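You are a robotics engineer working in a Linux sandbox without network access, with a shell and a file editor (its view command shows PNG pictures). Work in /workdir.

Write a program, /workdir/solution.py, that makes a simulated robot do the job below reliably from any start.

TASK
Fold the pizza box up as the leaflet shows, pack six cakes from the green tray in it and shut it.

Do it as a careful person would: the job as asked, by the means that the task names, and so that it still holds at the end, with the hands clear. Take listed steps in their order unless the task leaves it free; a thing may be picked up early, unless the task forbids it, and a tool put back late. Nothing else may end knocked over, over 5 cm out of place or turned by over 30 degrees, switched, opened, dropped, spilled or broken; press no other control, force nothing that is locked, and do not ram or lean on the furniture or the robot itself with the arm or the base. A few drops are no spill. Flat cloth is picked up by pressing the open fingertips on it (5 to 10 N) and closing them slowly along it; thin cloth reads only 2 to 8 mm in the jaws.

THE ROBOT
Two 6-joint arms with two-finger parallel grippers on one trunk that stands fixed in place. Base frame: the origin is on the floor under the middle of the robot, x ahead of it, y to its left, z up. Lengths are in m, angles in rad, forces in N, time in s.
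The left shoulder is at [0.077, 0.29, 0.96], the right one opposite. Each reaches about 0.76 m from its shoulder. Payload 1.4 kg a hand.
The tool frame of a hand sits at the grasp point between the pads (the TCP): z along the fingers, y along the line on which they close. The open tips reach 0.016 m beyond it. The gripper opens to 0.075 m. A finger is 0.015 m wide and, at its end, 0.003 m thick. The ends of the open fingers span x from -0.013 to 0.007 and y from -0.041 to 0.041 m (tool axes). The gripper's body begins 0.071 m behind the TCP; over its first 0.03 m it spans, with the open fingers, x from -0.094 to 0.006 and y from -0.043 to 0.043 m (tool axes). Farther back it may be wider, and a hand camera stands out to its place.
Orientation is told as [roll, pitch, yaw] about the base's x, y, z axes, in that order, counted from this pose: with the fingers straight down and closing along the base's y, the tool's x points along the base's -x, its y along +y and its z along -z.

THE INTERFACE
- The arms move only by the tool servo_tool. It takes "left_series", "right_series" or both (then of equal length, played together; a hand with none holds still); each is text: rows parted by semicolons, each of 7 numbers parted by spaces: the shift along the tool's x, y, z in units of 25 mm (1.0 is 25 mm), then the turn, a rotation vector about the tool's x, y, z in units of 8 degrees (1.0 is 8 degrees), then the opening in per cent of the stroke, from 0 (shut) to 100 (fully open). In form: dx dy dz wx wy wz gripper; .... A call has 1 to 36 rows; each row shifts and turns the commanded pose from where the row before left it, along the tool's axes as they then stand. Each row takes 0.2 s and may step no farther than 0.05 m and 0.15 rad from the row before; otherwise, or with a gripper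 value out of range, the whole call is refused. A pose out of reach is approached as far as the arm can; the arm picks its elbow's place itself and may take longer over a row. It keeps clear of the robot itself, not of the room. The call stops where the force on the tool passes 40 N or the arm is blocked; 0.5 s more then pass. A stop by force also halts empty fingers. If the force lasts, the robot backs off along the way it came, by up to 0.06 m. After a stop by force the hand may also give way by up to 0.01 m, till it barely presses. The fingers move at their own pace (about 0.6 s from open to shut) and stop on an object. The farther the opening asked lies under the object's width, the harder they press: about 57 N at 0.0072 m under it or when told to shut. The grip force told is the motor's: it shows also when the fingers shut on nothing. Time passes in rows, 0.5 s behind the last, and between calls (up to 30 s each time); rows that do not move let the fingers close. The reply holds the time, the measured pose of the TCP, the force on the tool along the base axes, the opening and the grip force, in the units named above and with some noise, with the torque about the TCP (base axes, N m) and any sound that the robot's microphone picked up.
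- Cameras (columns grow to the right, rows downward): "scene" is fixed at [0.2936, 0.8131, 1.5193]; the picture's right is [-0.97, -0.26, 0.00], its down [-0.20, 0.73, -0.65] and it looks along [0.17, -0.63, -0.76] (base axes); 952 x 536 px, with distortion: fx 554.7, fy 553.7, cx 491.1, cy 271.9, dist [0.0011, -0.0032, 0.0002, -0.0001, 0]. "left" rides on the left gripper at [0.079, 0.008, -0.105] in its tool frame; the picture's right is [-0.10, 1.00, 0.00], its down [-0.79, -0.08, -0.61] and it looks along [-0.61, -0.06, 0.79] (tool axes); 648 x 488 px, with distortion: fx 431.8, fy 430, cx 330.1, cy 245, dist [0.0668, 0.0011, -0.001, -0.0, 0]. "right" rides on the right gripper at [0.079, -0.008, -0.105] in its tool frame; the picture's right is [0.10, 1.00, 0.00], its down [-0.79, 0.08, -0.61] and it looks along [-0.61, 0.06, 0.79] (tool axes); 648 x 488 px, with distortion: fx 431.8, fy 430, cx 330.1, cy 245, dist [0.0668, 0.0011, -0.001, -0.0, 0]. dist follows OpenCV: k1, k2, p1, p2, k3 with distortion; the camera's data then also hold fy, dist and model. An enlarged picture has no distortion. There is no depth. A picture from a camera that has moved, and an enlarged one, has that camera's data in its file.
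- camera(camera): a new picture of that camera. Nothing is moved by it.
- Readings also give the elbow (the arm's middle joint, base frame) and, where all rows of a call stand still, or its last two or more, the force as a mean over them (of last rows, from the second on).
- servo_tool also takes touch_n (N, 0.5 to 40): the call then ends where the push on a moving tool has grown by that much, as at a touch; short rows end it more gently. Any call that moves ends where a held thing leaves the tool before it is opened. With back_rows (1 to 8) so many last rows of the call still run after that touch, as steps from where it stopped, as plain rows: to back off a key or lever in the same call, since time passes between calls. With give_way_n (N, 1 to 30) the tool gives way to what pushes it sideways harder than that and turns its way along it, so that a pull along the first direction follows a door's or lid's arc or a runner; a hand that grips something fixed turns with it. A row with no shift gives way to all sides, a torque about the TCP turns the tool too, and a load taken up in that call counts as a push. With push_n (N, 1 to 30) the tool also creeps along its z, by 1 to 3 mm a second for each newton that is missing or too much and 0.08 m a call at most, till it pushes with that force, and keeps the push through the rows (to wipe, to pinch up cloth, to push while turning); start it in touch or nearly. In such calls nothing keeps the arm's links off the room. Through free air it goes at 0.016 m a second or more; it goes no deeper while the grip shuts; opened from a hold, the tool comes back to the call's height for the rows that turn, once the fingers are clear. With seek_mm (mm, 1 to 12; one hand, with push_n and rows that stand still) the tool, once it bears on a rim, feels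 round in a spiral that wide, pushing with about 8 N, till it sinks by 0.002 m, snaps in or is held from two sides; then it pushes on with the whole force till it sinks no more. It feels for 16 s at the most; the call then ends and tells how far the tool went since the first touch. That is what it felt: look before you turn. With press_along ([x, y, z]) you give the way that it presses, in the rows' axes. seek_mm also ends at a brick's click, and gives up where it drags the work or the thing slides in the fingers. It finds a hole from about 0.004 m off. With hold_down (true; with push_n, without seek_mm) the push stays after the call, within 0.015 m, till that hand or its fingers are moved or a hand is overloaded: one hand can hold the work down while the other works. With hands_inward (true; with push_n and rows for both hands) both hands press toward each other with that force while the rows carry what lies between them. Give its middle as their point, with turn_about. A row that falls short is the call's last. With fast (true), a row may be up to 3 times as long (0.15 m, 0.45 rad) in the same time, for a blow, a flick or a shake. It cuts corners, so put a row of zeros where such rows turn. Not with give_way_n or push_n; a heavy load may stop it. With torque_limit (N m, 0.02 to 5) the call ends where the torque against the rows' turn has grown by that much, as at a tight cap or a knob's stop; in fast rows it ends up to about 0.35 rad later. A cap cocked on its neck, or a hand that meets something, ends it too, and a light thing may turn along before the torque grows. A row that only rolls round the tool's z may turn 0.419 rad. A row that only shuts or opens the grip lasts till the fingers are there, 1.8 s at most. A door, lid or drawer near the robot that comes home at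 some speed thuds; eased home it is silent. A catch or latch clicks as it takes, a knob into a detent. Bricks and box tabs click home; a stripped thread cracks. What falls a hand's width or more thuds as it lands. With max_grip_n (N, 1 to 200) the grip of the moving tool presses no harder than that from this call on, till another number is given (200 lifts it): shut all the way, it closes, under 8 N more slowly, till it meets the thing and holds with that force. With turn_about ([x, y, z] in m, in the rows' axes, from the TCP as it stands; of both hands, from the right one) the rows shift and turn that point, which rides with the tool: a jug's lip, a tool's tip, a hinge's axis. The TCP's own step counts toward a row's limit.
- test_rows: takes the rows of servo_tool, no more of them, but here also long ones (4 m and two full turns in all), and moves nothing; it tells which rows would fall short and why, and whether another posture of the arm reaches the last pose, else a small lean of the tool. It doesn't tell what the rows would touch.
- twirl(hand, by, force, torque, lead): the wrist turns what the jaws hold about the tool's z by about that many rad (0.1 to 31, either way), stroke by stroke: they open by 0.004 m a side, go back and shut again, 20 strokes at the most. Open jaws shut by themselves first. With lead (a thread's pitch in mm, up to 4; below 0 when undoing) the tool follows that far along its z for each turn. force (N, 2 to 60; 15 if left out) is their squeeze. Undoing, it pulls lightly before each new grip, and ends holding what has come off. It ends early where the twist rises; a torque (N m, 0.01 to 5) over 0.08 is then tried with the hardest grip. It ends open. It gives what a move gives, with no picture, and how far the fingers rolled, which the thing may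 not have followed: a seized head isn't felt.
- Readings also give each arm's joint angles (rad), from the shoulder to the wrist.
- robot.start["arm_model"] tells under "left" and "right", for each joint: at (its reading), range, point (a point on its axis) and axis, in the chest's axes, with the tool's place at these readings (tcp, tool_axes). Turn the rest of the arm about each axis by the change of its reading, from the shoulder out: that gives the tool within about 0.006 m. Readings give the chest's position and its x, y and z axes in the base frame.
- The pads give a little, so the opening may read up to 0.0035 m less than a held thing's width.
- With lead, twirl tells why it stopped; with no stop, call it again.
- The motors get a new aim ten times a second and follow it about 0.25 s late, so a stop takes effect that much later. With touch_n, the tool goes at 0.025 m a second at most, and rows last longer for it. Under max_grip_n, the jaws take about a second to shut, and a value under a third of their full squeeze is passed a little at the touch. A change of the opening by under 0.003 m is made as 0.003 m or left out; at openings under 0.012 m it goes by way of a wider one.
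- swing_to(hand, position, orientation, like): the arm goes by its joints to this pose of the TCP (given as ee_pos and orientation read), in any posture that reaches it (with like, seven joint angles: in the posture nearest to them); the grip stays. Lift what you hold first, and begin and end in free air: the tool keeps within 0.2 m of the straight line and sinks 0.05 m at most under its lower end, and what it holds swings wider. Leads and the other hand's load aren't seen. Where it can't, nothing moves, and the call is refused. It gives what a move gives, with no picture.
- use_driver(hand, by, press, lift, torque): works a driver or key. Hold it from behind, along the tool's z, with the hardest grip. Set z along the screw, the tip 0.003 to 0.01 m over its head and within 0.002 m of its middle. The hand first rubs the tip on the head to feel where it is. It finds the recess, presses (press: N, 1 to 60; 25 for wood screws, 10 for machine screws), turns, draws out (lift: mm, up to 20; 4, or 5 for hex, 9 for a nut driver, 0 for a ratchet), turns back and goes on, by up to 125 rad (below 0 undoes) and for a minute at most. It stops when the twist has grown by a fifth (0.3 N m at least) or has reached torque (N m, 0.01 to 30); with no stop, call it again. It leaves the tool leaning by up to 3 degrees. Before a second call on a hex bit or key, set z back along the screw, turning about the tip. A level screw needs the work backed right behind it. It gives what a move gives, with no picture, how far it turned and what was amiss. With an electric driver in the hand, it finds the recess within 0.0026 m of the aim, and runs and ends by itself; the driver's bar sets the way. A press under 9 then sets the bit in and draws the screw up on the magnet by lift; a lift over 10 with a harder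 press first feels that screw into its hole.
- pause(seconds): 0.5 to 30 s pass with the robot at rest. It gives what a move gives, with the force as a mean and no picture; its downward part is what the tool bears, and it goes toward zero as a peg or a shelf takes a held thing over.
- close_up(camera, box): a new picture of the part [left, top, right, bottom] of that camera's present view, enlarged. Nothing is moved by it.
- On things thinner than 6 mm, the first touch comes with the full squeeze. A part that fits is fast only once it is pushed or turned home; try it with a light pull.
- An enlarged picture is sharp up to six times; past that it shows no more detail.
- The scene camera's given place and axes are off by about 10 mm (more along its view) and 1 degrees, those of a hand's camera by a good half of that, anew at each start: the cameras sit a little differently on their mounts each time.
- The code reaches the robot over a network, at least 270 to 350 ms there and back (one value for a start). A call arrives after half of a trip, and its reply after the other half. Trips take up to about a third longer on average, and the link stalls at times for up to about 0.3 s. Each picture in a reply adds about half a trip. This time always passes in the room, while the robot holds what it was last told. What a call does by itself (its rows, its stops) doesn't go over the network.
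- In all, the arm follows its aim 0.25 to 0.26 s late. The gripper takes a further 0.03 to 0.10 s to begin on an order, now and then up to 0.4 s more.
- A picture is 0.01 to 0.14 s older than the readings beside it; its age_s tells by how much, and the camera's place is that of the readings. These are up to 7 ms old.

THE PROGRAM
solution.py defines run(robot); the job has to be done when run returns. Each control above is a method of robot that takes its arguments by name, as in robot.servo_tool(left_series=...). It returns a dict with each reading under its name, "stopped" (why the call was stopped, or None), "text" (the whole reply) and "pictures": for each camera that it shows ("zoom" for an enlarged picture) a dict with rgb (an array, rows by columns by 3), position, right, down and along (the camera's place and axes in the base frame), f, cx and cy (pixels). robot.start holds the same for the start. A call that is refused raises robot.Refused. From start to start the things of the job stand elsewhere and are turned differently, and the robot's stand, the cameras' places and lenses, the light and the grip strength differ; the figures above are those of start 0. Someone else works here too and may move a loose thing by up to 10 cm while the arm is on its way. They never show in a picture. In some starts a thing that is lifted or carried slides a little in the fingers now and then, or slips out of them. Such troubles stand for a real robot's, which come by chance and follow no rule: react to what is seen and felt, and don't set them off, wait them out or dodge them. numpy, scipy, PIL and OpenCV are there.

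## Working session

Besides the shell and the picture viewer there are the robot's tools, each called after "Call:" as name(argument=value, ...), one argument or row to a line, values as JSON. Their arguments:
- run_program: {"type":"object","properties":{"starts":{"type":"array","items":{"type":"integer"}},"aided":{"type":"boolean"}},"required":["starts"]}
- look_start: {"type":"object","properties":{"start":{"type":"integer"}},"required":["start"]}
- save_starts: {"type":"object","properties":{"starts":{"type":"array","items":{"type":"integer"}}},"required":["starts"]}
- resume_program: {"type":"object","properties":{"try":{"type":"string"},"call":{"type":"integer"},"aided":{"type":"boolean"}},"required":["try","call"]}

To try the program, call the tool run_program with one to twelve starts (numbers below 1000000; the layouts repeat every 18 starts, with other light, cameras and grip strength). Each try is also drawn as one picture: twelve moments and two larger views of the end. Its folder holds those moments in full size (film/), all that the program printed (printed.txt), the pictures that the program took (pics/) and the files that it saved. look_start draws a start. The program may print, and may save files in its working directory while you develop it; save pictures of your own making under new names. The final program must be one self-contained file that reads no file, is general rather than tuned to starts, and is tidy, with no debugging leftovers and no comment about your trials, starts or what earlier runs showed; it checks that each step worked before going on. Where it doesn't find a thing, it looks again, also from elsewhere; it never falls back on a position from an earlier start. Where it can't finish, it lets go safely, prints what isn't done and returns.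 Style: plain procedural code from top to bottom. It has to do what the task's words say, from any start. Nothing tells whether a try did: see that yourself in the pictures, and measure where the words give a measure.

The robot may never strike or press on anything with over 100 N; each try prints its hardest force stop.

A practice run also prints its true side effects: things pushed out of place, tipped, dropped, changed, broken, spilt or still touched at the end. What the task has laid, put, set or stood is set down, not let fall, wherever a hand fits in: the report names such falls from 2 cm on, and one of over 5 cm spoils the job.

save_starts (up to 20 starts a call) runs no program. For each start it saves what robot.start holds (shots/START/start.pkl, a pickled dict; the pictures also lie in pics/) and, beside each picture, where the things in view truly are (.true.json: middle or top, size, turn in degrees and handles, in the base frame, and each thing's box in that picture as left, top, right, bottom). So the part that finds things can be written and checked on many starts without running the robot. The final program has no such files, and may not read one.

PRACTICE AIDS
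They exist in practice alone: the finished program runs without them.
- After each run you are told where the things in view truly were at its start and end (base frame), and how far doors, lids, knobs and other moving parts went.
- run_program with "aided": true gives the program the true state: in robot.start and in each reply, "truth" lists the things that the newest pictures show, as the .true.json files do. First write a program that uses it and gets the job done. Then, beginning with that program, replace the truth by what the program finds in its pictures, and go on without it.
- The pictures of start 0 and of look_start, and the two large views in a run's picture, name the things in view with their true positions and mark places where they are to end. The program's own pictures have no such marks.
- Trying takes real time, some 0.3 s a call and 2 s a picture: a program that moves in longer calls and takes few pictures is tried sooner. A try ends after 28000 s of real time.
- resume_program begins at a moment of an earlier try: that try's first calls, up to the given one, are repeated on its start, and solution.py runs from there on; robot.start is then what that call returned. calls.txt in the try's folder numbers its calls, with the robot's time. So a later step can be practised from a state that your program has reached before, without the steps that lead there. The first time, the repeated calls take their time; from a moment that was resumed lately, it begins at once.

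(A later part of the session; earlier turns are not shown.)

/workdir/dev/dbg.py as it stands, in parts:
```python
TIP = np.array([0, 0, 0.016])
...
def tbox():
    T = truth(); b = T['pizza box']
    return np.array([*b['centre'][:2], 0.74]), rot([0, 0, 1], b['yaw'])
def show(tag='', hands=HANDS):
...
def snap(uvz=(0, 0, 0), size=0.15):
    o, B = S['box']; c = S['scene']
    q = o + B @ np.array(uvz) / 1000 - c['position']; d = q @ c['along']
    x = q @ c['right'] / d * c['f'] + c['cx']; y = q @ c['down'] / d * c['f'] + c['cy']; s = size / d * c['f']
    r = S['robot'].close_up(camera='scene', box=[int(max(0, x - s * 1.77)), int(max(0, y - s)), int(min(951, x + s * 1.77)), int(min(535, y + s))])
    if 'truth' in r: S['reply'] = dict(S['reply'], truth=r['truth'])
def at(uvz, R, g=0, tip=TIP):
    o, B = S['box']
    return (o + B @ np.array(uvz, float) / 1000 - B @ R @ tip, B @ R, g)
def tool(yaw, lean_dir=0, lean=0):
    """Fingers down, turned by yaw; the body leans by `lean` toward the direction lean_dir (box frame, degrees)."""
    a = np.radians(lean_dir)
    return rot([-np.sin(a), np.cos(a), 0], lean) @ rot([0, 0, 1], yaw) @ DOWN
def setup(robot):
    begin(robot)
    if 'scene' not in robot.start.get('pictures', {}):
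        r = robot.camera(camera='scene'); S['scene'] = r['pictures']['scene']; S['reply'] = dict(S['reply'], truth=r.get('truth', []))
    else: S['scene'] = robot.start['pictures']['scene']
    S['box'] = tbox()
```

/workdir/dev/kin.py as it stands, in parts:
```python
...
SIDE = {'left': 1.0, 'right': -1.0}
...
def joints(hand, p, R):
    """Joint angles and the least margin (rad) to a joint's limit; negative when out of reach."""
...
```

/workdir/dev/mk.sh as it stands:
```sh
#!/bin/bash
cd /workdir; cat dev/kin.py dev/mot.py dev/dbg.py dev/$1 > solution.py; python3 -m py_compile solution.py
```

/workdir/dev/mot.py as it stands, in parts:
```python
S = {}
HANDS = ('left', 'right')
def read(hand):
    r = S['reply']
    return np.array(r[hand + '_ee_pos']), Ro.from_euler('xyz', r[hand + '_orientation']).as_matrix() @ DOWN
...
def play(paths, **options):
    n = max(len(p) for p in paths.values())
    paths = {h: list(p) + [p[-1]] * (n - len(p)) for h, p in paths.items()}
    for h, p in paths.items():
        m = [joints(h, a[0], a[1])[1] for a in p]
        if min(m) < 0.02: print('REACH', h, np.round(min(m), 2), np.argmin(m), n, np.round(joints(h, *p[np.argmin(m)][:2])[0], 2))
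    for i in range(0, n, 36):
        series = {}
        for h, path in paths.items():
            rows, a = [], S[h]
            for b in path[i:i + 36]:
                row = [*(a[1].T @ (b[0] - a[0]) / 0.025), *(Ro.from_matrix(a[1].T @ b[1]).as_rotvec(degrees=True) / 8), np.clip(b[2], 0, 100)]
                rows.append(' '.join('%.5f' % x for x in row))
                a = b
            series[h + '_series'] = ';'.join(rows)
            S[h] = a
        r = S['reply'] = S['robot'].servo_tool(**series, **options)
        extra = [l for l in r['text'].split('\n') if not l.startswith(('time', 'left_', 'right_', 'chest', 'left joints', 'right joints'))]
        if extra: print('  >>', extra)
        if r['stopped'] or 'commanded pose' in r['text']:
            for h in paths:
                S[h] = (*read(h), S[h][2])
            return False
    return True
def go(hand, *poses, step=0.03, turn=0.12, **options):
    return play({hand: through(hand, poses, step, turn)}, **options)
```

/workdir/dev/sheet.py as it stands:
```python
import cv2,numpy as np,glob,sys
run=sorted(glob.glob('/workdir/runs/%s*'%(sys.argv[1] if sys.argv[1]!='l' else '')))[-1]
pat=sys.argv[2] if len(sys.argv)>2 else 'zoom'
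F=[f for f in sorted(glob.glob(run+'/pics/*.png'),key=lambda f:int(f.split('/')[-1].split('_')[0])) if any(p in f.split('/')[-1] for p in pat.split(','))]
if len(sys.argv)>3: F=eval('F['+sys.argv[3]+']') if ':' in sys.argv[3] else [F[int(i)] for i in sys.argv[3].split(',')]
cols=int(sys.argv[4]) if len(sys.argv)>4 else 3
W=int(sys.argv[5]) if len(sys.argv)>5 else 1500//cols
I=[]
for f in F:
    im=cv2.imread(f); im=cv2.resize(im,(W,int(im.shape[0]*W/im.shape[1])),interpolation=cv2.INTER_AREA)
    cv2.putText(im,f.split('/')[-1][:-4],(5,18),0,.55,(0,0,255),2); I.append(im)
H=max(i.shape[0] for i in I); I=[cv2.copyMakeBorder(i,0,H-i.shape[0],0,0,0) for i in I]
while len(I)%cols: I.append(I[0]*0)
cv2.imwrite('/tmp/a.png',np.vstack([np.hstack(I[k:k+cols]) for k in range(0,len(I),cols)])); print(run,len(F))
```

Call:
resume_program(
  try="007_start3",
  call=25,
  aided=true,
)

```text
start 3: the program ran to its end; ended at 167 s after 46 calls; force stops 0; side effects: none; picture: runs/009_start3/film.png
truly, at the start (base frame, m): pizza box middle [0.435, 0.186, 0.741], turned 6.0 degrees; cake middle [0.452, -0.251, 0.758], turned -1.0 degrees; pizza box inside top [0.435, 0.188, 0.743], turned 6.0 degrees; cake middle [0.454, -0.173, 0.758], turned -1.0 degrees; cake middle [0.376, -0.093, 0.758], turned -1.0 degrees; cake middle [0.374, -0.171, 0.758], turned -1.0 degrees; cake middle [0.372, -0.249, 0.758], turned -1.0 degrees; cake middle [0.456, -0.095, 0.758], turned -1.0 degrees; green tray middle [0.414, -0.172, 0.747], turned -1.0 degrees; pizza box left front ear middle [0.32, 0.066, 0.741], turned to -0.0 degrees (shut 90.0, open 0.0); pizza box left side middle [0.308, 0.173, 0.741], turned to 0.0 degrees (shut 90.0, open 0.0); pizza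 box front wall middle [0.446, 0.08, 0.741], turned to -0.0 degrees (shut 90.0, open 0.0); pizza box wall top middle [0.449, 0.051, 0.741], turned to -0.0 degrees (shut 90.0, open 0.0); pizza box left back ear middle [0.297, 0.279, 0.741], turned to 0.0 degrees (shut 90.0, open 0.0); pizza box inner wall middle [0.452, 0.023, 0.741], turned to -0.0 degrees (shut 90.0, open 0.0); pizza box back wall middle [0.424, 0.293, 0.741], turned to -0.0 degrees (shut 90.0, open 0.0)
truly, at the end (base frame, m): pizza box middle [0.467, 0.208, 0.742], turned 12.0 degrees; cake middle [0.452, -0.251, 0.758], turned -1.0 degrees; pizza box inside top [0.466, 0.209, 0.743], turned 12.0 degrees; cake middle [0.454, -0.173, 0.758], turned -1.0 degrees; cake middle [0.376, -0.093, 0.758], turned -1.0 degrees; cake middle [0.374, -0.171, 0.758], turned -1.0 degrees; cake middle [0.372, -0.249, 0.758], turned -1.0 degrees; cake middle [0.456, -0.095, 0.758], turned -1.0 degrees; pizza box left side middle [0.354, 0.184, 0.763], turned to 58.6 degrees (shut 90.0, open 0.0); pizza box left back ear middle [0.333, 0.289, 0.763], turned to 0.0 degrees (shut 90.0, open 0.0); pizza box left front ear middle [0.376, 0.079, 0.763], turned to -0.0 degrees (shut 90.0, open 0.0); pizza box back wall middle [0.445, 0.313, 0.742], turned to -0.0 degrees (shut 90.0, open 0.0); pizza box front wall middle [0.488, 0.103, 0.742], turned to 0.1 degrees (shut 90.0, open 0.0); pizza box wall top middle [0.494, 0.074, 0.742], turned to -0.0 degrees (shut 90.0, open 0.0); pizza box inner wall middle [0.5, 0.047, 0.742], turned to -0.0 degrees (shut 90.0, open 0.0); pizza box left lid wing middle [0.309, 0.392, 0.742], turned to 0.1 degrees (shut 90.0, open 0.0)
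truly, parts that move: pizza box left front ear turns from 90 (shut) to 0 (open) degrees: -0 at the start, -0 to -0 on the way, -0 at the end; pizza box left side turns from 90 (shut) to 0 (open) degrees: 0 at the start, 0 to 107.3 on the way, 58.6 at the end; pizza box front wall turns from 90 (shut) to 0 (open) degrees: -0 at the start, -0 to 0.3 on the way, 0.1 at the end; pizza box wall top turns from 90 (shut) to 0 (open) degrees: -0 at the start, -0 to -0 on the way, -0 at the end; pizza box left back ear turns from 90 (shut) to 0 (open) degrees: 0 at the start, 0 to 0 on the way, 0 at the end; pizza box inner wall turns from 90 (shut) to 0 (open) degrees: -0 at the start, -0 to -0 on the way, -0 at the end; pizza box back wall turns from 90 (shut) to 0 (open) degrees: -0 at the start, -0 to 0.1 on the way, -0 at the end; pizza box left lid wing turns from 90 (shut) to 0 (open) degrees: 0 at the start, 0 to 0.1 on the way, 0.1 at the end

arc t=78 box [0.459, 0.201, 0.741] 10.0 tilt 0 LS=71 | l tcp [-98   2  30] cmd [-93   0   0] F [-1 -1 10] g 37.5
up t=81 box [0.461, 0.202, 0.741] 11.0 tilt 0 LS=34 | l tcp [-123    1   57] cmd [-123    0   56] F [1 0 1] g 74.5
close t=85 box [0.464, 0.205, 0.741] 11.0 tilt 0 LS=36 | l tcp [-113    0   18] cmd [-111    0    6] F [-2  1  3] g 48.3
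arc t=89 box [0.466, 0.206, 0.741] 12.0 tilt 0 LS=77 | l tcp [-101   -1   19] cmd [-105    0   -7] F [-2  0 12] g 21.3
arc t=91 box [0.466, 0.206, 0.741] 12.0 tilt 0 LS=89 | l tcp [-97   1  21] cmd [-98   0  -3] F [-3  1  6] g 21.3
arc t=92 box [0.466, 0.206, 0.741] 12.0 tilt 0 LS=102 | l tcp [-94   2  21] cmd [-91   0  -1] F [-4  1  5] g 21.3
up t=95 box [0.466, 0.207, 0.741] 12.0 tilt 0 LS=51 | l tcp [-124    1   57] cmd [-123    0   56] F [ 3 -1  0] g 74.7
open t=95 box [0.466, 0.207, 0.741] 12.0 tilt 0 LS=51 | l tcp [-124    1   57] cmd [-123    0   56] F [ 3 -1  0] g 74.7
over t=106 box [0.466, 0.207, 0.741] 12.0 tilt 0 LS=92 | l tcp [-89   4  26] cmd [-83   0  -3] F [-4  0  6] g 45.0
0.1
  rel t=109 box [0.466, 0.207, 0.741] 12.0 tilt 0 LS=51 | l tcp [-110    0   46] cmd [-110    0   46] F [ 2 -1 -3] g 75.0
over t=114 box [0.466, 0.206, 0.741] 12.0 tilt 0 LS=94 | l tcp [-93   3  25] cmd [-80   0  -5] F [-6  2  8] g 38.7
1.8
  rel t=116 box [0.467, 0.207, 0.741] 12.0 tilt 0 LS=51 | l tcp [-110    2   47] cmd [-110    0   46] F [ 1 -1 -2] g 74.5
over t=121 box [0.467, 0.206, 0.741] 12.0 tilt 0 LS=94 | l tcp [-91   3  26] cmd [-78   0  -6] F [-2  0  5] g 40.8
2.5
  rel t=123 box [0.467, 0.207, 0.741] 12.0 tilt 0 LS=52 | l tcp [-110    1   47] cmd [-110    0   46] F [ 2 -2 -1] g 74.7
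over t=128 box [0.466, 0.206, 0.741] 12.0 tilt 0 LS=95 | l tcp [-90   4  26] cmd [-75   0  -8] F [-5  2  9] g 43.0
1.0
  rel t=130 box [0.467, 0.207, 0.741] 12.0 tilt 0 LS=53 | l tcp [-109    0   47] cmd [-110    0   46] F [ 2 -1 -1] g 75.0
over t=135 box [0.466, 0.206, 0.741] 12.0 tilt 0 LS=102 | l tcp [-87   3  25] cmd [-73   0  -9] F [-3  0  5] g 37.2
2.1
  rel t=138 box [0.467, 0.207, 0.742] 12.0 tilt 0 LS=56 | l tcp [-110    0   46] cmd [-110    0   46] F [1 0 0] g 75.0
over t=142 box [0.465, 0.206, 0.741] 12.0 tilt 0 LS=107 | l tcp [-87   4  24] cmd [-70   0 -11] F [-5  2 10] g 33.3
0.8
  rel t=145 box [0.467, 0.208, 0.742] 12.0 tilt 0 LS=59 | l tcp [-111    1   47] cmd [-110    0   46] F [ 2 -1 -1] g 75.0
open t=145 box [0.467, 0.208, 0.742] 12.0 tilt 0 LS=59 | l tcp [-111    1   47] cmd [-110    0   46] F [ 2 -1 -1] g 75.0
```

```bash
cd /workdir; cat $(ls -d runs/* | tail -1)/printed.txt | cut -c1-130 | head -22; python3 dev/sheet.py l zoom : 3
```

```text
close t=57 box [0.442, 0.19, 0.741] 7.0 tilt 0 LS=14 | l tcp [-119    0   18] cmd [-115    0    6] F [-4  0  7] g 61.7
arc t=60 box [0.444, 0.19, 0.741] 7.0 tilt 0 LS=33 | l tcp [-115    0   23] cmd [-108    0   -6] F [-3 -1 16] g 54.0
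arc t=62 box [0.448, 0.192, 0.741] 8.0 tilt 0 LS=41 | l tcp [-110    1   26] cmd [-102    0   -2] F [-3 -1 10] g 46.7
arc t=64 box [0.448, 0.192, 0.741] 8.0 tilt 0 LS=54 | l tcp [-106    2   30] cmd [-94   0   1] F [-5  1  7] g 46.2
up t=67 box [0.451, 0.194, 0.742] 8.0 tilt 0 LS=24 | l tcp [-123    1   57] cmd [-124    0   56] F [ 3 -1 -1] g 75.0
close t=71 box [0.453, 0.196, 0.742] 8.0 tilt 0 LS=25 | l tcp [-116   -1   18] cmd [-114    0    6] F [-3  0  5] g 52.5
arc t=74 box [0.458, 0.201, 0.741] 10.0 tilt 0 LS=41 | l tcp [-109   -1   21] cmd [-107    0   -6] F [-4  0 14] g 44.0
arc t=76 box [0.458, 0.201, 0.741] 10.0 tilt 0 LS=55 | l tcp [-105    0   25] cmd [-100    0   -2] F [-2  1 10] g 41.5
arc t=78 box [0.459, 0.201, 0.741] 10.0 tilt 0 LS=71 | l tcp [-98   2  30] cmd [-93   0   0] F [-1 -1 10] g 37.5
up t=81 box [0.461, 0.202, 0.741] 11.0 tilt 0 LS=34 | l tcp [-123    1   57] cmd [-123    0   56] F [1 0 1] g 74.5
close t=85 box [0.464, 0.205, 0.741] 11.0 tilt 0 LS=36 | l tcp [-113    0   18] cmd [-111    0    6] F [-2  1  3] g 48.3
arc t=89 box [0.466, 0.206, 0.741] 12.0 tilt 0 LS=77 | l tcp [-101   -1   19] cmd [-105    0   -7] F [-2  0 12] g 21.3
arc t=91 box [0.466, 0.206, 0.741] 12.0 tilt 0 LS=89 | l tcp [-97   1  21] cmd [-98   0  -3] F [-3  1  6] g 21.3
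arc t=92 box [0.466, 0.206, 0.741] 12.0 tilt 0 LS=102 | l tcp [-94   2  21] cmd [-91   0  -1] F [-4  1  5] g 21.3
up t=95 box [0.466, 0.207, 0.741] 12.0 tilt 0 LS=51 | l tcp [-124    1   57] cmd [-123    0   56] F [ 3 -1  0] g 74.7
open t=95 box [0.466, 0.207, 0.741] 12.0 tilt 0 LS=51 | l tcp [-124    1   57] cmd [-123    0   56] F [ 3 -1  0] g 74.7
over t=106 box [0.466, 0.207, 0.741] 12.0 tilt 0 LS=92 | l tcp [-89   4  26] cmd [-83   0  -3] F [-4  0  6] g 45.0
0.1
  rel t=109 box [0.466, 0.207, 0.741] 12.0 tilt 0 LS=51 | l tcp [-110    0   46] cmd [-110    0   46] F [ 2 -1 -3] g 75.0
over t=114 box [0.466, 0.206, 0.741] 12.0 tilt 0 LS=94 | l tcp [-93   3  25] cmd [-80   0  -5] F [-6  2  8] g 38.7
1.8
  rel t=116 box [0.467, 0.207, 0.741] 12.0 tilt 0 LS=51 | l tcp [-110    2   47] cmd [-110    0   46] F [ 1 -1 -2] g 74.5
/workdir/runs/009_start3 3
```

```bash
cd /workdir; tail -3 runs/009_start3/calls.txt; cat > dev/e3.py <<'E'
def pinch(u_in, z_in, v, lean, gap, side=-1, yaw=-90, g=None):
    """inner fingertip at (u_in, v, z_in); outer finger `gap` mm away toward side; body leans inward."""
    R = tool(yaw, 0 if side < 0 else 180, lean)
    s = np.sign((tool(yaw)[:, 1])[0]) * -side
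    return at((u_in, v, z_in), R, gap / 0.75 if g is None else g, tip=TIP + np.array([0, s * gap / 2000, 0]))
def still(h, n=4, **k): play({h: [S[h]] * n}, **k)
def run(robot):
    setup(robot)
    # drag back
    go('left', at((-20,20,60),tool(-30)), at((-20,20,-15),tool(-30)), step=0.01, max_grip_n=200)
    go('left', at((-100,30,-15),tool(-30)), step=0.005); show('drag',['left'])
    go('left', at((-100,30,80),tool(-30)))
    U=-55
    for a,g,hold in [(25,35,0),(25,25,0),(25,15,0),(25,15,0),(25,15,10),(25,8,0),(25,8,10)]:
        S['box'] = tbox()
        go('left', pinch(U, 60, 0, 10, 75), pinch(U, -12, 0, 15, 75),step=0.01)
        go('left', pinch(U, -22, 0, a, 60), pinch(U, -28, 0, a, g), step=0.002,turn=0.08,max_grip_n=20); still('left'); show('over', ['left']); print(S['reply']['left_grip_force'])
        if hold: robot.pause(seconds=hold)
        if g==15 and hold: snap((-100,0,30),0.1)
        go('left', pinch(U, -15, 0, 20, 75), step=0.004); go('left', pinch(U, 60, 0, 10, 75), step=0.01,turn=0.08); show('  rel', ['left'])
    robot.pause(seconds=30); robot.pause(seconds=30); still('left'); show('later', ['left'])
    go('left', at((0,20,100),tool(-30)), at((0,20,-15),tool(-30)), step=0.01, max_grip_n=200)
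    go('left', at((0,120,-15),tool(-30)), step=0.005); show('drag',['left'])
    go('left', at((0,120,150),tool(-30)))
E
dev/mk.sh e3.py
```

```text
69 145.5 s close_up
70 166.5 s pause
71 166.9 s close_up
```

Call:
resume_program(
  try="009_start3",
  call=69,
  aided=true,
)

```text
start 3: the program ran to its end; ended at 358 s after 48 calls; force stops 0; side effects: none; picture: runs/010_start3/film.png
truly, at the start (base frame, m): pizza box middle [0.435, 0.186, 0.741], turned 6.0 degrees; cake middle [0.452, -0.251, 0.758], turned -1.0 degrees; pizza box inside top [0.435, 0.188, 0.743], turned 6.0 degrees; cake middle [0.454, -0.173, 0.758], turned -1.0 degrees; cake middle [0.376, -0.093, 0.758], turned -1.0 degrees; cake middle [0.374, -0.171, 0.758], turned -1.0 degrees; cake middle [0.372, -0.249, 0.758], turned -1.0 degrees; cake middle [0.456, -0.095, 0.758], turned -1.0 degrees; green tray middle [0.414, -0.172, 0.747], turned -1.0 degrees; pizza box left front ear middle [0.32, 0.066, 0.741], turned to -0.0 degrees (shut 90.0, open 0.0); pizza box left side middle [0.308, 0.173, 0.741], turned to 0.0 degrees (shut 90.0, open 0.0); pizza box front wall middle [0.446, 0.08, 0.741], turned to -0.0 degrees (shut 90.0, open 0.0); pizza box wall top middle [0.449, 0.051, 0.741], turned to -0.0 degrees (shut 90.0, open 0.0); pizza box left back ear middle [0.297, 0.279, 0.741], turned to 0.0 degrees (shut 90.0, open 0.0); pizza box inner wall middle [0.452, 0.023, 0.741], turned to -0.0 degrees (shut 90.0, open 0.0); pizza box back wall middle [0.424, 0.293, 0.741], turned to -0.0 degrees (shut 90.0, open 0.0)
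truly, at the end (base frame, m): pizza box middle [0.392, 0.387, 0.742], turned 82.0 degrees; cake middle [0.452, -0.251, 0.758], turned -1.0 degrees; pizza box inside top [0.39, 0.387, 0.743], turned 82.0 degrees; cake middle [0.454, -0.173, 0.758], turned -1.0 degrees; cake middle [0.376, -0.093, 0.758], turned -1.0 degrees; cake middle [0.374, -0.171, 0.758], turned -1.0 degrees; cake middle [0.372, -0.249, 0.758], turned -1.0 degrees; cake middle [0.456, -0.095, 0.758], turned -1.0 degrees; pizza box back wall middle [0.286, 0.402, 0.742], turned to 0.1 degrees (shut 90.0, open 0.0); pizza box left back ear middle [0.269, 0.284, 0.76], turned to -0.0 degrees (shut 90.0, open 0.0); pizza box left side middle [0.375, 0.269, 0.76], turned to 46.0 degrees (shut 90.0, open 0.0); pizza box right back ear middle [0.305, 0.528, 0.742], turned to 0.2 degrees (shut 90.0, open 0.0); pizza box lid middle [0.185, 0.417, 0.741], turned to -0.4 degrees (shut 90.0, open 0.0); pizza box right side middle [0.41, 0.512, 0.742], turned to 0.3 degrees (shut 90.0, open 0.0); pizza box front wall middle [0.498, 0.371, 0.742], turned to 0.0 degrees (shut 90.0, open 0.0); pizza box left lid wing middle [0.165, 0.302, 0.741], turned to 0.2 degrees (shut 90.0, open 0.0)
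truly, parts that move: pizza box left front ear turns from 90 (shut) to 0 (open) degrees: -0 at the start, -0 to -0 on the way, -0 at the end; pizza box left side turns from 90 (shut) to 0 (open) degrees: 0 at the start, 0 to 107.3 on the way, 46 at the end; pizza box front wall turns from 90 (shut) to 0 (open) degrees: -0 at the start, -0.1 to 0.3 on the way, 0 at the end; pizza box wall top turns from 90 (shut) to 0 (open) degrees: -0 at the start, -0 to 0.1 on the way, 0.1 at the end; pizza box left back ear turns from 90 (shut) to 0 (open) degrees: 0 at the start, 0 to 0 on the way, -0 at the end; pizza box inner wall turns from 90 (shut) to 0 (open) degrees: -0 at the start, -0 to 0.1 on the way, 0.1 at the end; pizza box back wall turns from 90 (shut) to 0 (open) degrees: -0 at the start, -0 to 0.2 on the way, 0.1 at the end; pizza box left lid wing turns from 90 (shut) to 0 (open) degrees: 0 at the start, 0 to 0.2 on the way, 0.2 at the end
  >> ['stopped in row 11 (left hand): the held thing left the tool; the commanded pose is now the measured one']
drag t=155 box [0.451, 0.364, 0.742] 78.0 tilt 0 LS=59 | l tcp [-86  30  15] cmd [-100   30    1] F [ 2  1 11] g 0.0
over t=167 box [0.448, 0.392, 0.741] 83.0 tilt 0 LS=59 | l tcp [-83  -1  29] cmd [-64   0  -6] F [-3  2 11] g 36.2
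9.7
  rel t=172 box [0.447, 0.399, 0.741] 83.0 tilt 0 LS=55 | l tcp [-90   6  74] cmd [-89   0  82] F [1 0 0] g 74.7
over t=181 box [0.448, 0.396, 0.741] 83.0 tilt 0 LS=45 | l tcp [-70   1  19] cmd [-60   0  -8] F [-3  2  8] g 24.3
0.1
  rel t=186 box [0.446, 0.398, 0.742] 83.0 tilt 0 LS=45 | l tcp [-89   3  72] cmd [-89   0  82] F [0 1 0] g 75.0
over t=195 box [0.448, 0.391, 0.741] 82.0 tilt 0 LS=45 | l tcp [-66   0  17] cmd [-55   0 -10] F [-3  2  9] g 14.7
0.1
  rel t=200 box [0.447, 0.393, 0.741] 83.0 tilt 0 LS=45 | l tcp [-89   2  76] cmd [-89   0  82] F [ 1 -1 -1] g 74.7
over t=210 box [0.448, 0.386, 0.741] 82.0 tilt 0 LS=45 | l tcp [-66   1  17] cmd [-55   0 -10] F [-2  3  8] g 14.3
0.1
  rel t=215 box [0.445, 0.388, 0.741] 82.0 tilt 0 LS=45 | l tcp [-90   4  74] cmd [-89   0  82] F [ 1 -1 -1] g 75.0
over t=224 box [0.446, 0.381, 0.741] 81.0 tilt 0 LS=45 | l tcp [-67   1  16] cmd [-55   0 -10] F [-2  3  8] g 14.3
0.1
  rel t=241 box [0.445, 0.383, 0.742] 81.0 tilt 0 LS=45 | l tcp [-91   4  75] cmd [-89   0  82] F [ 0  0 -1] g 75.0
over t=250 box [0.446, 0.375, 0.741] 81.0 tilt 0 LS=45 | l tcp [-66   2  16] cmd [-52   0 -12] F [-1  2  8] g 9.5
0.1
  rel t=255 box [0.445, 0.378, 0.742] 81.0 tilt 0 LS=45 | l tcp [-91   1  76] cmd [-89   0  82] F [ 1 -1 -2] g 75.0
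over t=266 box [0.446, 0.369, 0.741] 80.0 tilt 0 LS=45 | l tcp [-66   1  15] cmd [-52   0 -12] F [-2  0  9] g 7.3
0.0
  rel t=282 box [0.444, 0.371, 0.742] 80.0 tilt 0 LS=45 | l tcp [-92   3  74] cmd [-89   0  82] F [ 0 -1 -1] g 75.0
later t=345 box [0.444, 0.371, 0.742] 80.0 tilt 0 LS=45 | l tcp [-92   1  77] cmd [-89   0  82] F [ 0 -1 -1] g 75.0
drag t=355 box [0.396, 0.387, 0.741] 82.0 tilt 0 LS=46 | l tcp [ 6 80 16] cmd [  0 120   1] F [ 1 -5  6] g 0.0
```

```bash
cd /workdir; cat $(ls -d runs/* | tail -1)/printed.txt | cut -c1-130 | head -12; python3 dev/sheet.py l zoom : 2
```

```text
  >> ['stopped in row 11 (left hand): the held thing left the tool; the commanded pose is now the measured one']
drag t=155 box [0.451, 0.364, 0.742] 78.0 tilt 0 LS=59 | l tcp [-86  30  15] cmd [-100   30    1] F [ 2  1 11] g 0.0
over t=167 box [0.448, 0.392, 0.741] 83.0 tilt 0 LS=59 | l tcp [-83  -1  29] cmd [-64   0  -6] F [-3  2 11] g 36.2
9.7
  rel t=172 box [0.447, 0.399, 0.741] 83.0 tilt 0 LS=55 | l tcp [-90   6  74] cmd [-89   0  82] F [1 0 0] g 74.7
over t=181 box [0.448, 0.396, 0.741] 83.0 tilt 0 LS=45 | l tcp [-70   1  19] cmd [-60   0  -8] F [-3  2  8] g 24.3
0.1
  rel t=186 box [0.446, 0.398, 0.742] 83.0 tilt 0 LS=45 | l tcp [-89   3  72] cmd [-89   0  82] F [0 1 0] g 75.0
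over t=195 box [0.448, 0.391, 0.741] 82.0 tilt 0 LS=45 | l tcp [-66   0  17] cmd [-55   0 -10] F [-3  2  9] g 14.7
0.1
  rel t=200 box [0.447, 0.393, 0.741] 83.0 tilt 0 LS=45 | l tcp [-89   2  76] cmd [-89   0  82] F [ 1 -1 -1] g 74.7
over t=210 box [0.448, 0.386, 0.741] 82.0 tilt 0 LS=45 | l tcp [-66   1  17] cmd [-55   0 -10] F [-2  3  8] g 14.3
/workdir/runs/010_start3 2
```

```bash
cd /workdir; cat > dev/e3.py <<'E'
def pinch(u_in, z_in, v, lean, gap, side=-1, yaw=-90, g=None):
    """inner fingertip at (u_in, v, z_in); outer finger `gap` mm away toward side; body leans inward."""
    R = tool(yaw, 0 if side < 0 else 180, lean)
    s = np.sign((tool(yaw)[:, 1])[0]) * -side
    return at((u_in, v, z_in), R, gap / 0.75 if g is None else g, tip=TIP + np.array([0, s * gap / 2000, 0]))
def still(h, n=4, **k): play({h: [S[h]] * n}, **k)
def run(robot):
    setup(robot)
    go('left', pinch(-72, 90, 0, 0, 75))
    for U,a,g,hold in [(-66,25,20,0),(-60,25,20,0),(-55,25,15,0),(-55,25,15,5),(-55,25,6,0),(-55,25,6,0)]:
        S['box'] = tbox()
        go('left', pinch(U, 60, 0, 10, 75), pinch(U, -12, 0, 10, 75),step=0.015)
        go('left', pinch(U, -22, 0, a, 60), pinch(U, -28, 0, a, g), step=0.004,turn=0.08,max_grip_n=20); still('left'); show('over', ['left']); print(S['reply']['left_grip_force'])
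        if hold: robot.pause(seconds=hold)
        if hold: snap((-100,0,30),0.1)
        go('left', pinch(U, -15, 0, 15, 75), step=0.008); still('left',2); go('left', pinch(U, 60, 0, 10, 75), step=0.02,turn=0.08); show('  rel', ['left'])
E
dev/mk.sh e3.py
```

```text
(no output)
```

Call:
resume_program(
  try="009_start3",
  call=69,
  aided=true,
)

```text
start 3: the program ran to its end; ended at 227 s after 40 calls; force stops 0; side effects: none; picture: runs/011_start3/film.png
truly, at the start (base frame, m): pizza box middle [0.435, 0.186, 0.741], turned 6.0 degrees; cake middle [0.452, -0.251, 0.758], turned -1.0 degrees; pizza box inside top [0.435, 0.188, 0.743], turned 6.0 degrees; cake middle [0.454, -0.173, 0.758], turned -1.0 degrees; cake middle [0.376, -0.093, 0.758], turned -1.0 degrees; cake middle [0.374, -0.171, 0.758], turned -1.0 degrees; cake middle [0.372, -0.249, 0.758], turned -1.0 degrees; cake middle [0.456, -0.095, 0.758], turned -1.0 degrees; green tray middle [0.414, -0.172, 0.747], turned -1.0 degrees; pizza box left front ear middle [0.32, 0.066, 0.741], turned to -0.0 degrees (shut 90.0, open 0.0); pizza box left side middle [0.308, 0.173, 0.741], turned to 0.0 degrees (shut 90.0, open 0.0); pizza box front wall middle [0.446, 0.08, 0.741], turned to -0.0 degrees (shut 90.0, open 0.0); pizza box wall top middle [0.449, 0.051, 0.741], turned to -0.0 degrees (shut 90.0, open 0.0); pizza box left back ear middle [0.297, 0.279, 0.741], turned to 0.0 degrees (shut 90.0, open 0.0); pizza box inner wall middle [0.452, 0.023, 0.741], turned to -0.0 degrees (shut 90.0, open 0.0); pizza box back wall middle [0.424, 0.293, 0.741], turned to -0.0 degrees (shut 90.0, open 0.0)
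truly, at the end (base frame, m): pizza box middle [0.481, 0.227, 0.742], turned 11.0 degrees; cake middle [0.452, -0.251, 0.758], turned -1.0 degrees; pizza box inside top [0.481, 0.229, 0.743], turned 11.0 degrees; cake middle [0.454, -0.173, 0.758], turned -1.0 degrees; cake middle [0.376, -0.093, 0.758], turned -1.0 degrees; cake middle [0.374, -0.171, 0.758], turned -1.0 degrees; cake middle [0.372, -0.249, 0.758], turned -1.0 degrees; cake middle [0.456, -0.095, 0.758], turned -1.0 degrees; pizza box left side middle [0.377, 0.208, 0.767], turned to 80.4 degrees (shut 90.0, open 0.0); pizza box left front ear middle [0.396, 0.102, 0.767], turned to -1.3 degrees (shut 90.0, open 0.0); pizza box left back ear middle [0.357, 0.313, 0.767], turned to -1.3 degrees (shut 90.0, open 0.0); pizza box front wall middle [0.501, 0.122, 0.742], turned to 0.3 degrees (shut 90.0, open 0.0); pizza box back wall middle [0.461, 0.333, 0.742], turned to -0.0 degrees (shut 90.0, open 0.0); pizza box wall top middle [0.506, 0.094, 0.742], turned to -0.1 degrees (shut 90.0, open 0.0); pizza box inner wall middle [0.511, 0.066, 0.742], turned to -0.0 degrees (shut 90.0, open 0.0); pizza box left lid wing middle [0.327, 0.415, 0.742], turned to 0.2 degrees (shut 90.0, open 0.0)
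truly, parts that move: pizza box left front ear turns from 90 (shut) to 0 (open) degrees: -0 at the start, -1.5 to -0 on the way, -1.3 at the end; pizza box left side turns from 90 (shut) to 0 (open) degrees: 0 at the start, 0 to 135.5 on the way, 80.4 at the end; pizza box front wall turns from 90 (shut) to 0 (open) degrees: -0 at the start, -0 to 0.4 on the way, 0.3 at the end; pizza box wall top turns from 90 (shut) to 0 (open) degrees: -0 at the start, -0.1 to -0 on the way, -0.1 at the end; pizza box left back ear turns from 90 (shut) to 0 (open) degrees: 0 at the start, -1.5 to 0 on the way, -1.3 at the end; pizza box inner wall turns from 90 (shut) to 0 (open) degrees: -0 at the start, -0 to -0 on the way, -0 at the end; pizza box back wall turns from 90 (shut) to 0 (open) degrees: -0 at the start, -0.1 to 0.2 on the way, -0 at the end; pizza box left lid wing turns from 90 (shut) to 0 (open) degrees: 0.1 at the start, 0.1 to 0.2 on the way, 0.2 at the end
over t=155 box [0.468, 0.208, 0.741] 12.0 tilt 0 LS=119 | l tcp [-77  -2  20] cmd [-68   0  -9] F [-3  0  7] g 20.3
0.9
  rel t=160 box [0.469, 0.21, 0.741] 12.0 tilt 0 LS=65 | l tcp [-98  -2  80] cmd [-100    0   82] F [ 1 -1 -1] g 74.5
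over t=167 box [0.469, 0.21, 0.741] 11.0 tilt 0 LS=122 | l tcp [-76  -3  21] cmd [-62   0  -9] F [-2 -1  5] g 20.5
2.5
  rel t=172 box [0.471, 0.212, 0.741] 11.0 tilt 0 LS=69 | l tcp [-89  -2  82] cmd [-94   0  82] F [ 1 -1 -2] g 74.7
over t=178 box [0.473, 0.213, 0.741] 11.0 tilt 0 LS=129 | l tcp [-74  -1  21] cmd [-55   0 -10] F [-6  0  7] g 15.5
3.0
  rel t=183 box [0.474, 0.215, 0.742] 10.0 tilt 0 LS=73 | l tcp [-85  -4  82] cmd [-89   0  82] F [2 0 0] g 75.0
over t=191 box [0.476, 0.216, 0.741] 10.0 tilt 0 LS=135 LFE=-1 LBE=-1 | l tcp [-71  -3  22] cmd [-55   0 -10] F [-3 -2  9] g 15.0
3.2
  rel t=202 box [0.476, 0.218, 0.742] 10.0 tilt 0 LS=80 LFE=-1 LBE=-1 | l tcp [-84  -3  79] cmd [-89   0  82] F [ 1 -1 -1] g 74.7
over t=209 box [0.477, 0.219, 0.742] 10.0 tilt 0 LS=125 LFE=-1 LBE=-1 | l tcp [-77  -2  26] cmd [-51   0 -12] F [-7 -1 13] g 5.0
31.2
  rel t=214 box [0.478, 0.223, 0.741] 10.0 tilt 0 LS=80 LFE=-1 LBE=-1 | l tcp [-84  -2  80] cmd [-89   0  82] F [ 3 -2 -1] g 75.0
over t=222 box [0.48, 0.224, 0.741] 10.0 tilt 0 LS=129 LFE=-1 LBE=-1 | l tcp [-76  -2  24] cmd [-51   0 -12] F [-5 -2 10] g 6.7
7.7
  rel t=227 box [0.481, 0.227, 0.742] 11.0 tilt 0 LS=80 LFE=-1 LBE=-1 | l tcp [-86  -1  80] cmd [-89   0  82] F [ 1 -1 -1] g 74.5
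```

```bash
cd /workdir; python3 dev/sheet.py l zoom : 2
```

```text
/workdir/runs/011_start3 2
```

```bash
cd /workdir
cat >> dev/kin.py <<'E'
def jacobian(hand, p, R):
    """Tool motion (shift, turn) for each joint's turn."""
    az, q2, q3, q4, swing, roll = joints(hand, p, R)[0]
    out = np.array([np.cos(az), np.sin(az), 0.0])
    lat = np.array([-np.sin(az), np.cos(az), 0.0])
    up = np.array([0.0, 0.0, 1.0])
    along = lambda a: np.sin(a) * out + np.cos(a) * up
    p1 = np.array([0.06, 0.3 * SIDE[hand], 0.96])
    p2 = p1 + 0.02 * out
    p3 = p2 + 0.264 * along(q2)
    p4 = p3 + 0.2522 * along(q2 + q3 - 0.2405)
    p5 = p4 + 0.074 * along(q2 + q3 + q4)
    axes = [up, lat, lat, lat, np.cross(along(q2 + q3 + q4), lat), -R[:, 2]]
    return np.array([[*np.cross(a, p - o), *a] for a, o in zip(axes, [p1, p2, p3, p4, p5, p5])]).T
E
python3 - <<'E'
import re
s=open('/workdir/dev/mot.py').read()
s=s.replace("        extra = [","        log()\n        extra = [")
open('/workdir/dev/mot.py','w').write(s)
E
cat >> dev/dbg.py <<'E'
import pickle
LOG = []
def log():
    LOG.append(({k: v for k, v in S['reply'].items() if k != 'pictures'}, {h: S[h] for h in HANDS}))
    pickle.dump(LOG, open('log.pkl', 'wb'))
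def still(h, n=4, **k): return play({h: [S[h]] * n}, **k)
E
cat > dev/e4.py <<'E'
def run(robot):
    setup(robot)
    o,B=S['box']
    Rl = tool(-90,180,25); Rr = tool(50, -130, 25)
    go('left', at((-168, -10, 100), Rl))
    go('right', at((0, -160, 100), Rr)); go('right', at((0, -160, 15), Rr))
    for z in [0,-10,-20,-30]:
        go('right', at((0, -160, z), Rr), step=0.005); show('hold',['right'])
    go('left', at((-168, -10, 15), Rl))
    for z in [0, -8]:
        go('left', at((-168, -10, z), Rl), step=0.005); show('down', ['left'])
    for u in [-150,-135,-125]:
        go('left', at((u, -10, -5), Rl), step=0.005); show('in', ['left'])
    robot.camera(camera='left'); snap((-100,0,30),0.1)
    for a in [0,10,20,30,45,60,75,90,105,120,135,150,160]:
        t = np.radians(a); pre=np.interp(a,[0,45,90],[25,18,5])
        r=np.interp(a,[0,45,90],[51,42,38])
        go('left', at((-101.5 - r * np.cos(t)+pre, -10, r * np.sin(t)), Rl), step=0.005); show('arc %d'%a, ['left'])
        if a in (30,150): robot.camera(camera='left'); snap((-100,0,30),0.1)
    go('left', at((-100, -10, 60), Rl), at((-150, -10, 80), Rl), step=0.01); show('back')
    snap((-100,0,30),0.1)
E
dev/mk.sh e4.py
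```

```text
(no output)
```

Call:
run_program(
  starts=[13],
  aided=true,
)

```text
start 13: the program ran to its end; ended at 46 s after 34 calls; force stops 0; side effects: cake box inner is still touched; picture: runs/012_start13/film.png
truly, at the start (base frame, m): pizza box middle [0.354, 0.139, 0.741], turned -16.0 degrees; cake middle [0.415, -0.194, 0.758], turned 158.0 degrees; pizza box inside top [0.355, 0.141, 0.743], turned -16.0 degrees; cake middle [0.312, -0.238, 0.758], turned 158.0 degrees; cake middle [0.358, -0.34, 0.758], turned 158.0 degrees; cake middle [0.387, -0.267, 0.758], turned 158.0 degrees; cake middle [0.284, -0.31, 0.758], turned 158.0 degrees; cake middle [0.341, -0.165, 0.758], turned 158.0 degrees; pizza box wall top middle [0.316, 0.008, 0.741], turned to -0.0 degrees (shut 90.0, open 0.0); pizza box front wall middle [0.324, 0.036, 0.741], turned to -0.0 degrees (shut 90.0, open 0.0); pizza box inner wall middle [0.308, -0.019, 0.741], turned to -0.0 degrees (shut 90.0, open 0.0); green tray middle [0.35, -0.252, 0.747], turned 158.0 degrees; pizza box left front ear middle [0.202, 0.072, 0.741], turned to -0.0 degrees (shut 90.0, open 0.0); pizza box left side middle [0.232, 0.175, 0.741], turned to 0.0 degrees (shut 90.0, open 0.0); pizza box right front ear middle [0.446, 0.0, 0.741], turned to -0.0 degrees (shut 90.0, open 0.0); pizza box right side middle [0.476, 0.104, 0.741], turned to 0.0 degrees (shut 90.0, open 0.0)
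truly, at the end (base frame, m): pizza box middle [0.355, 0.139, 0.742], turned -16.0 degrees; cake middle [0.415, -0.194, 0.758], turned 158.0 degrees; pizza box inside top [0.355, 0.141, 0.743], turned -16.0 degrees; cake middle [0.312, -0.238, 0.758], turned 158.0 degrees; cake middle [0.284, -0.31, 0.758], turned 158.0 degrees; cake middle [0.341, -0.165, 0.758], turned 158.0 degrees; pizza box inner wall middle [0.309, -0.019, 0.741], turned to 0.1 degrees (shut 90.0, open 0.0); pizza box wall top middle [0.316, 0.009, 0.741], turned to -0.0 degrees (shut 90.0, open 0.0); pizza box front wall middle [0.325, 0.036, 0.741], turned to -0.0 degrees (shut 90.0, open 0.0); pizza box right front ear middle [0.446, 0.001, 0.742], turned to -0.0 degrees (shut 90.0, open 0.0); pizza box left front ear middle [0.203, 0.072, 0.742], turned to -0.0 degrees (shut 90.0, open 0.0); pizza box left side middle [0.232, 0.175, 0.742], turned to -0.0 degrees (shut 90.0, open 0.0); pizza box right side middle [0.477, 0.104, 0.742], turned to 0.0 degrees (shut 90.0, open 0.0); pizza box left back ear middle [0.263, 0.277, 0.742], turned to -0.0 degrees (shut 90.0, open 0.0); green tray middle [0.35, -0.252, 0.747], turned 158.0 degrees; pizza box back wall middle [0.385, 0.242, 0.742], turned to 0.0 degrees (shut 90.0, open 0.0)
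truly, parts that move: pizza box wall top turns from 90 (shut) to 0 (open) degrees: -0 at the start, -0 to -0 on the way, -0 at the end; pizza box front wall turns from 90 (shut) to 0 (open) degrees: -0 at the start, -0 to -0 on the way, -0 at the end; pizza box inner wall turns from 90 (shut) to 0 (open) degrees: -0 at the start, -0 to 0.1 on the way, 0.1 at the end; pizza box left front ear turns from 90 (shut) to 0 (open) degrees: -0 at the start, -0 to -0 on the way, -0 at the end; pizza box left side turns from 90 (shut) to 0 (open) degrees: 0 at the start, 0 to 0 on the way, -0 at the end; pizza box right front ear turns from 90 (shut) to 0 (open) degrees: -0 at the start, -0 to -0 on the way, -0 at the end; pizza box right side turns from 90 (shut) to 0 (open) degrees: 0 at the start, 0 to 0 on the way, 0 at the end; pizza box left back ear turns from 90 (shut) to 0 (open) degrees: 0 at the start, 0 to 0 on the way, -0 at the end
ched as far as the arm can: row 1 (row 1: the arm would meet the robot's body; short by 0.003 m and 0.0 rad)"]
down t=17 box [0.354, 0.139, 0.742] -16.0 tilt 0  | l tcp [-175  -11  112] cmd [-175  -10   15] F [0 0 1] g 0.0
  >> ["left hand out of reach, approached as far as the arm can: row 1 (row 1: the arm would meet the robot's body; short by 0.004 m and 0.0 rad)"]
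down t=18 box [0.354, 0.139, 0.742] -16.0 tilt 0  | l tcp [-175  -11  112] cmd [-175  -10    7] F [-1  0  1] g 0.0
in t=19 box [0.354, 0.139, 0.742] -16.0 tilt 0  | l tcp [-160   -4  112] cmd [-157  -10   10] F [-1  1 -2] g 0.0
in t=21 box [0.354, 0.139, 0.742] -16.0 tilt 0  | l tcp [-145   -4  112] cmd [-142  -10   10] F [-1  1  0] g 0.0
in t=22 box [0.354, 0.139, 0.742] -16.0 tilt 0  | l tcp [-136   -4  112] cmd [-132  -10   10] F [-1  1  0] g 0.0
arc 0 t=24 box [0.354, 0.139, 0.742] -16.0 tilt 0  | l tcp [-135   -5  115] cmd [-134  -10   15] F [ 0  0 -1] g 0.0
arc 10 t=26 box [0.354, 0.139, 0.742] -16.0 tilt 0  | l tcp [-133   -6  124] cmd [-133  -10   23] F [ 0  0 -2] g 0.0
arc 20 t=27 box [0.354, 0.139, 0.742] -16.0 tilt 0  | l tcp [-132   -6  132] cmd [-131  -10   31] F [-1  0 -2] g 0.0
arc 30 t=28 box [0.354, 0.139, 0.742] -16.0 tilt 0  | l tcp [-128   -7  138] cmd [-127  -10   37] F [ 1  0 -1] g 0.0
arc 45 t=31 box [0.354, 0.139, 0.742] -16.0 tilt 0  | l tcp [-121   -8  147] cmd [-120  -10   44] F [-1  0  0] g 0.0
arc 60 t=32 box [0.354, 0.139, 0.742] -16.0 tilt 0  | l tcp [-116   -8  153] cmd [-115  -10   50] F [-1  0  0] g 0.0
arc 75 t=33 box [0.354, 0.139, 0.742] -16.0 tilt 0  | l tcp [-110   -7  156] cmd [-109  -10   52] F [-1  1 -1] g 0.0
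arc 90 t=34 box [0.355, 0.139, 0.742] -16.0 tilt 0  | l tcp [-106   -6  155] cmd [-103  -10   53] F [-2  0 -1] g 0.0
arc 105 t=36 box [0.355, 0.139, 0.742] -16.0 tilt 0  | l tcp [-98  -6 154] cmd [-93 -10  51] F [-2  1  0] g 0.0
arc 120 t=37 box [0.355, 0.139, 0.742] -16.0 tilt 0  | l tcp [-88  -5 150] cmd [-84 -10  47] F [-2  0  1] g 0.0
arc 135 t=38 box [0.355, 0.139, 0.742] -16.0 tilt 0  | l tcp [-81  -5 144] cmd [-76 -10  41] F [-1  0  0] g 0.0
arc 150 t=40 box [0.355, 0.139, 0.742] -16.0 tilt 0  | l tcp [-73  -5 137] cmd [-70 -10  34] F [-1  0  0] g 0.0
arc 160 t=42 box [0.355, 0.139, 0.742] -16.0 tilt 0  | l tcp [-68  -7 134] cmd [-68 -10  27] F [-1  1  0] g 0.0
back t=45 box [0.355, 0.139, 0.742] -16.0 tilt 0  | l tcp [-157   -8  194] cmd [-157  -10   95] F [ 1  0 -1] g 0.0 | r tcp [  -3 -162   22] cmd [  -4 -165  -15] F [-5 -8 31] g 0.0
```

```bash
cd /workdir; R=$(ls -d runs/* | tail -1); ls $R; cat $R/printed.txt | cut -c1-140 | head -10; python3 dev/sheet.py l zoom,left 1: 4
```

```text
calls.txt
film
film.png
log.pkl
pics
printed.txt
solution.py
hold t=10 box [0.354, 0.139, 0.741] -16.0 tilt 0  | r tcp [  -4 -162   25] cmd [  -4 -165   15] F [ 0 -1  7] g 0.0
hold t=12 box [0.354, 0.139, 0.741] -16.0 tilt 0  | r tcp [  -4 -162   24] cmd [  -4 -165    5] F [-3 -5 14] g 0.0
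hold t=13 box [0.354, 0.139, 0.742] -16.0 tilt 0  | r tcp [  -4 -162   23] cmd [  -4 -165   -5] F [-3 -7 23] g 0.0
hold t=14 box [0.354, 0.139, 0.742] -16.0 tilt 0  | r tcp [  -4 -163   21] cmd [  -4 -165  -15] F [ -6 -10  31] g 0.0
  >> ["left hand out of reach, approached as far as the arm can: row 1 (row 1: the arm would meet the robot's body; short by 0.025 m and 0.0
  >> ["left hand out of reach, approached as far as the arm can: row 1 (row 1: the arm would meet the robot's body; short by 0.003 m and 0.0
down t=17 box [0.354, 0.139, 0.742] -16.0 tilt 0  | l tcp [-175  -11  112] cmd [-175  -10   15] F [0 0 1] g 0.0
  >> ["left hand out of reach, approached as far as the arm can: row 1 (row 1: the arm would meet the robot's body; short by 0.004 m and 0.0
down t=18 box [0.354, 0.139, 0.742] -16.0 tilt 0  | l tcp [-175  -11  112] cmd [-175  -10    7] F [-1  0  1] g 0.0
in t=19 box [0.354, 0.139, 0.742] -16.0 tilt 0  | l tcp [-160   -4  112] cmd [-157  -10   10] F [-1  1 -2] g 0.0
/workdir/runs/012_start13 7
```

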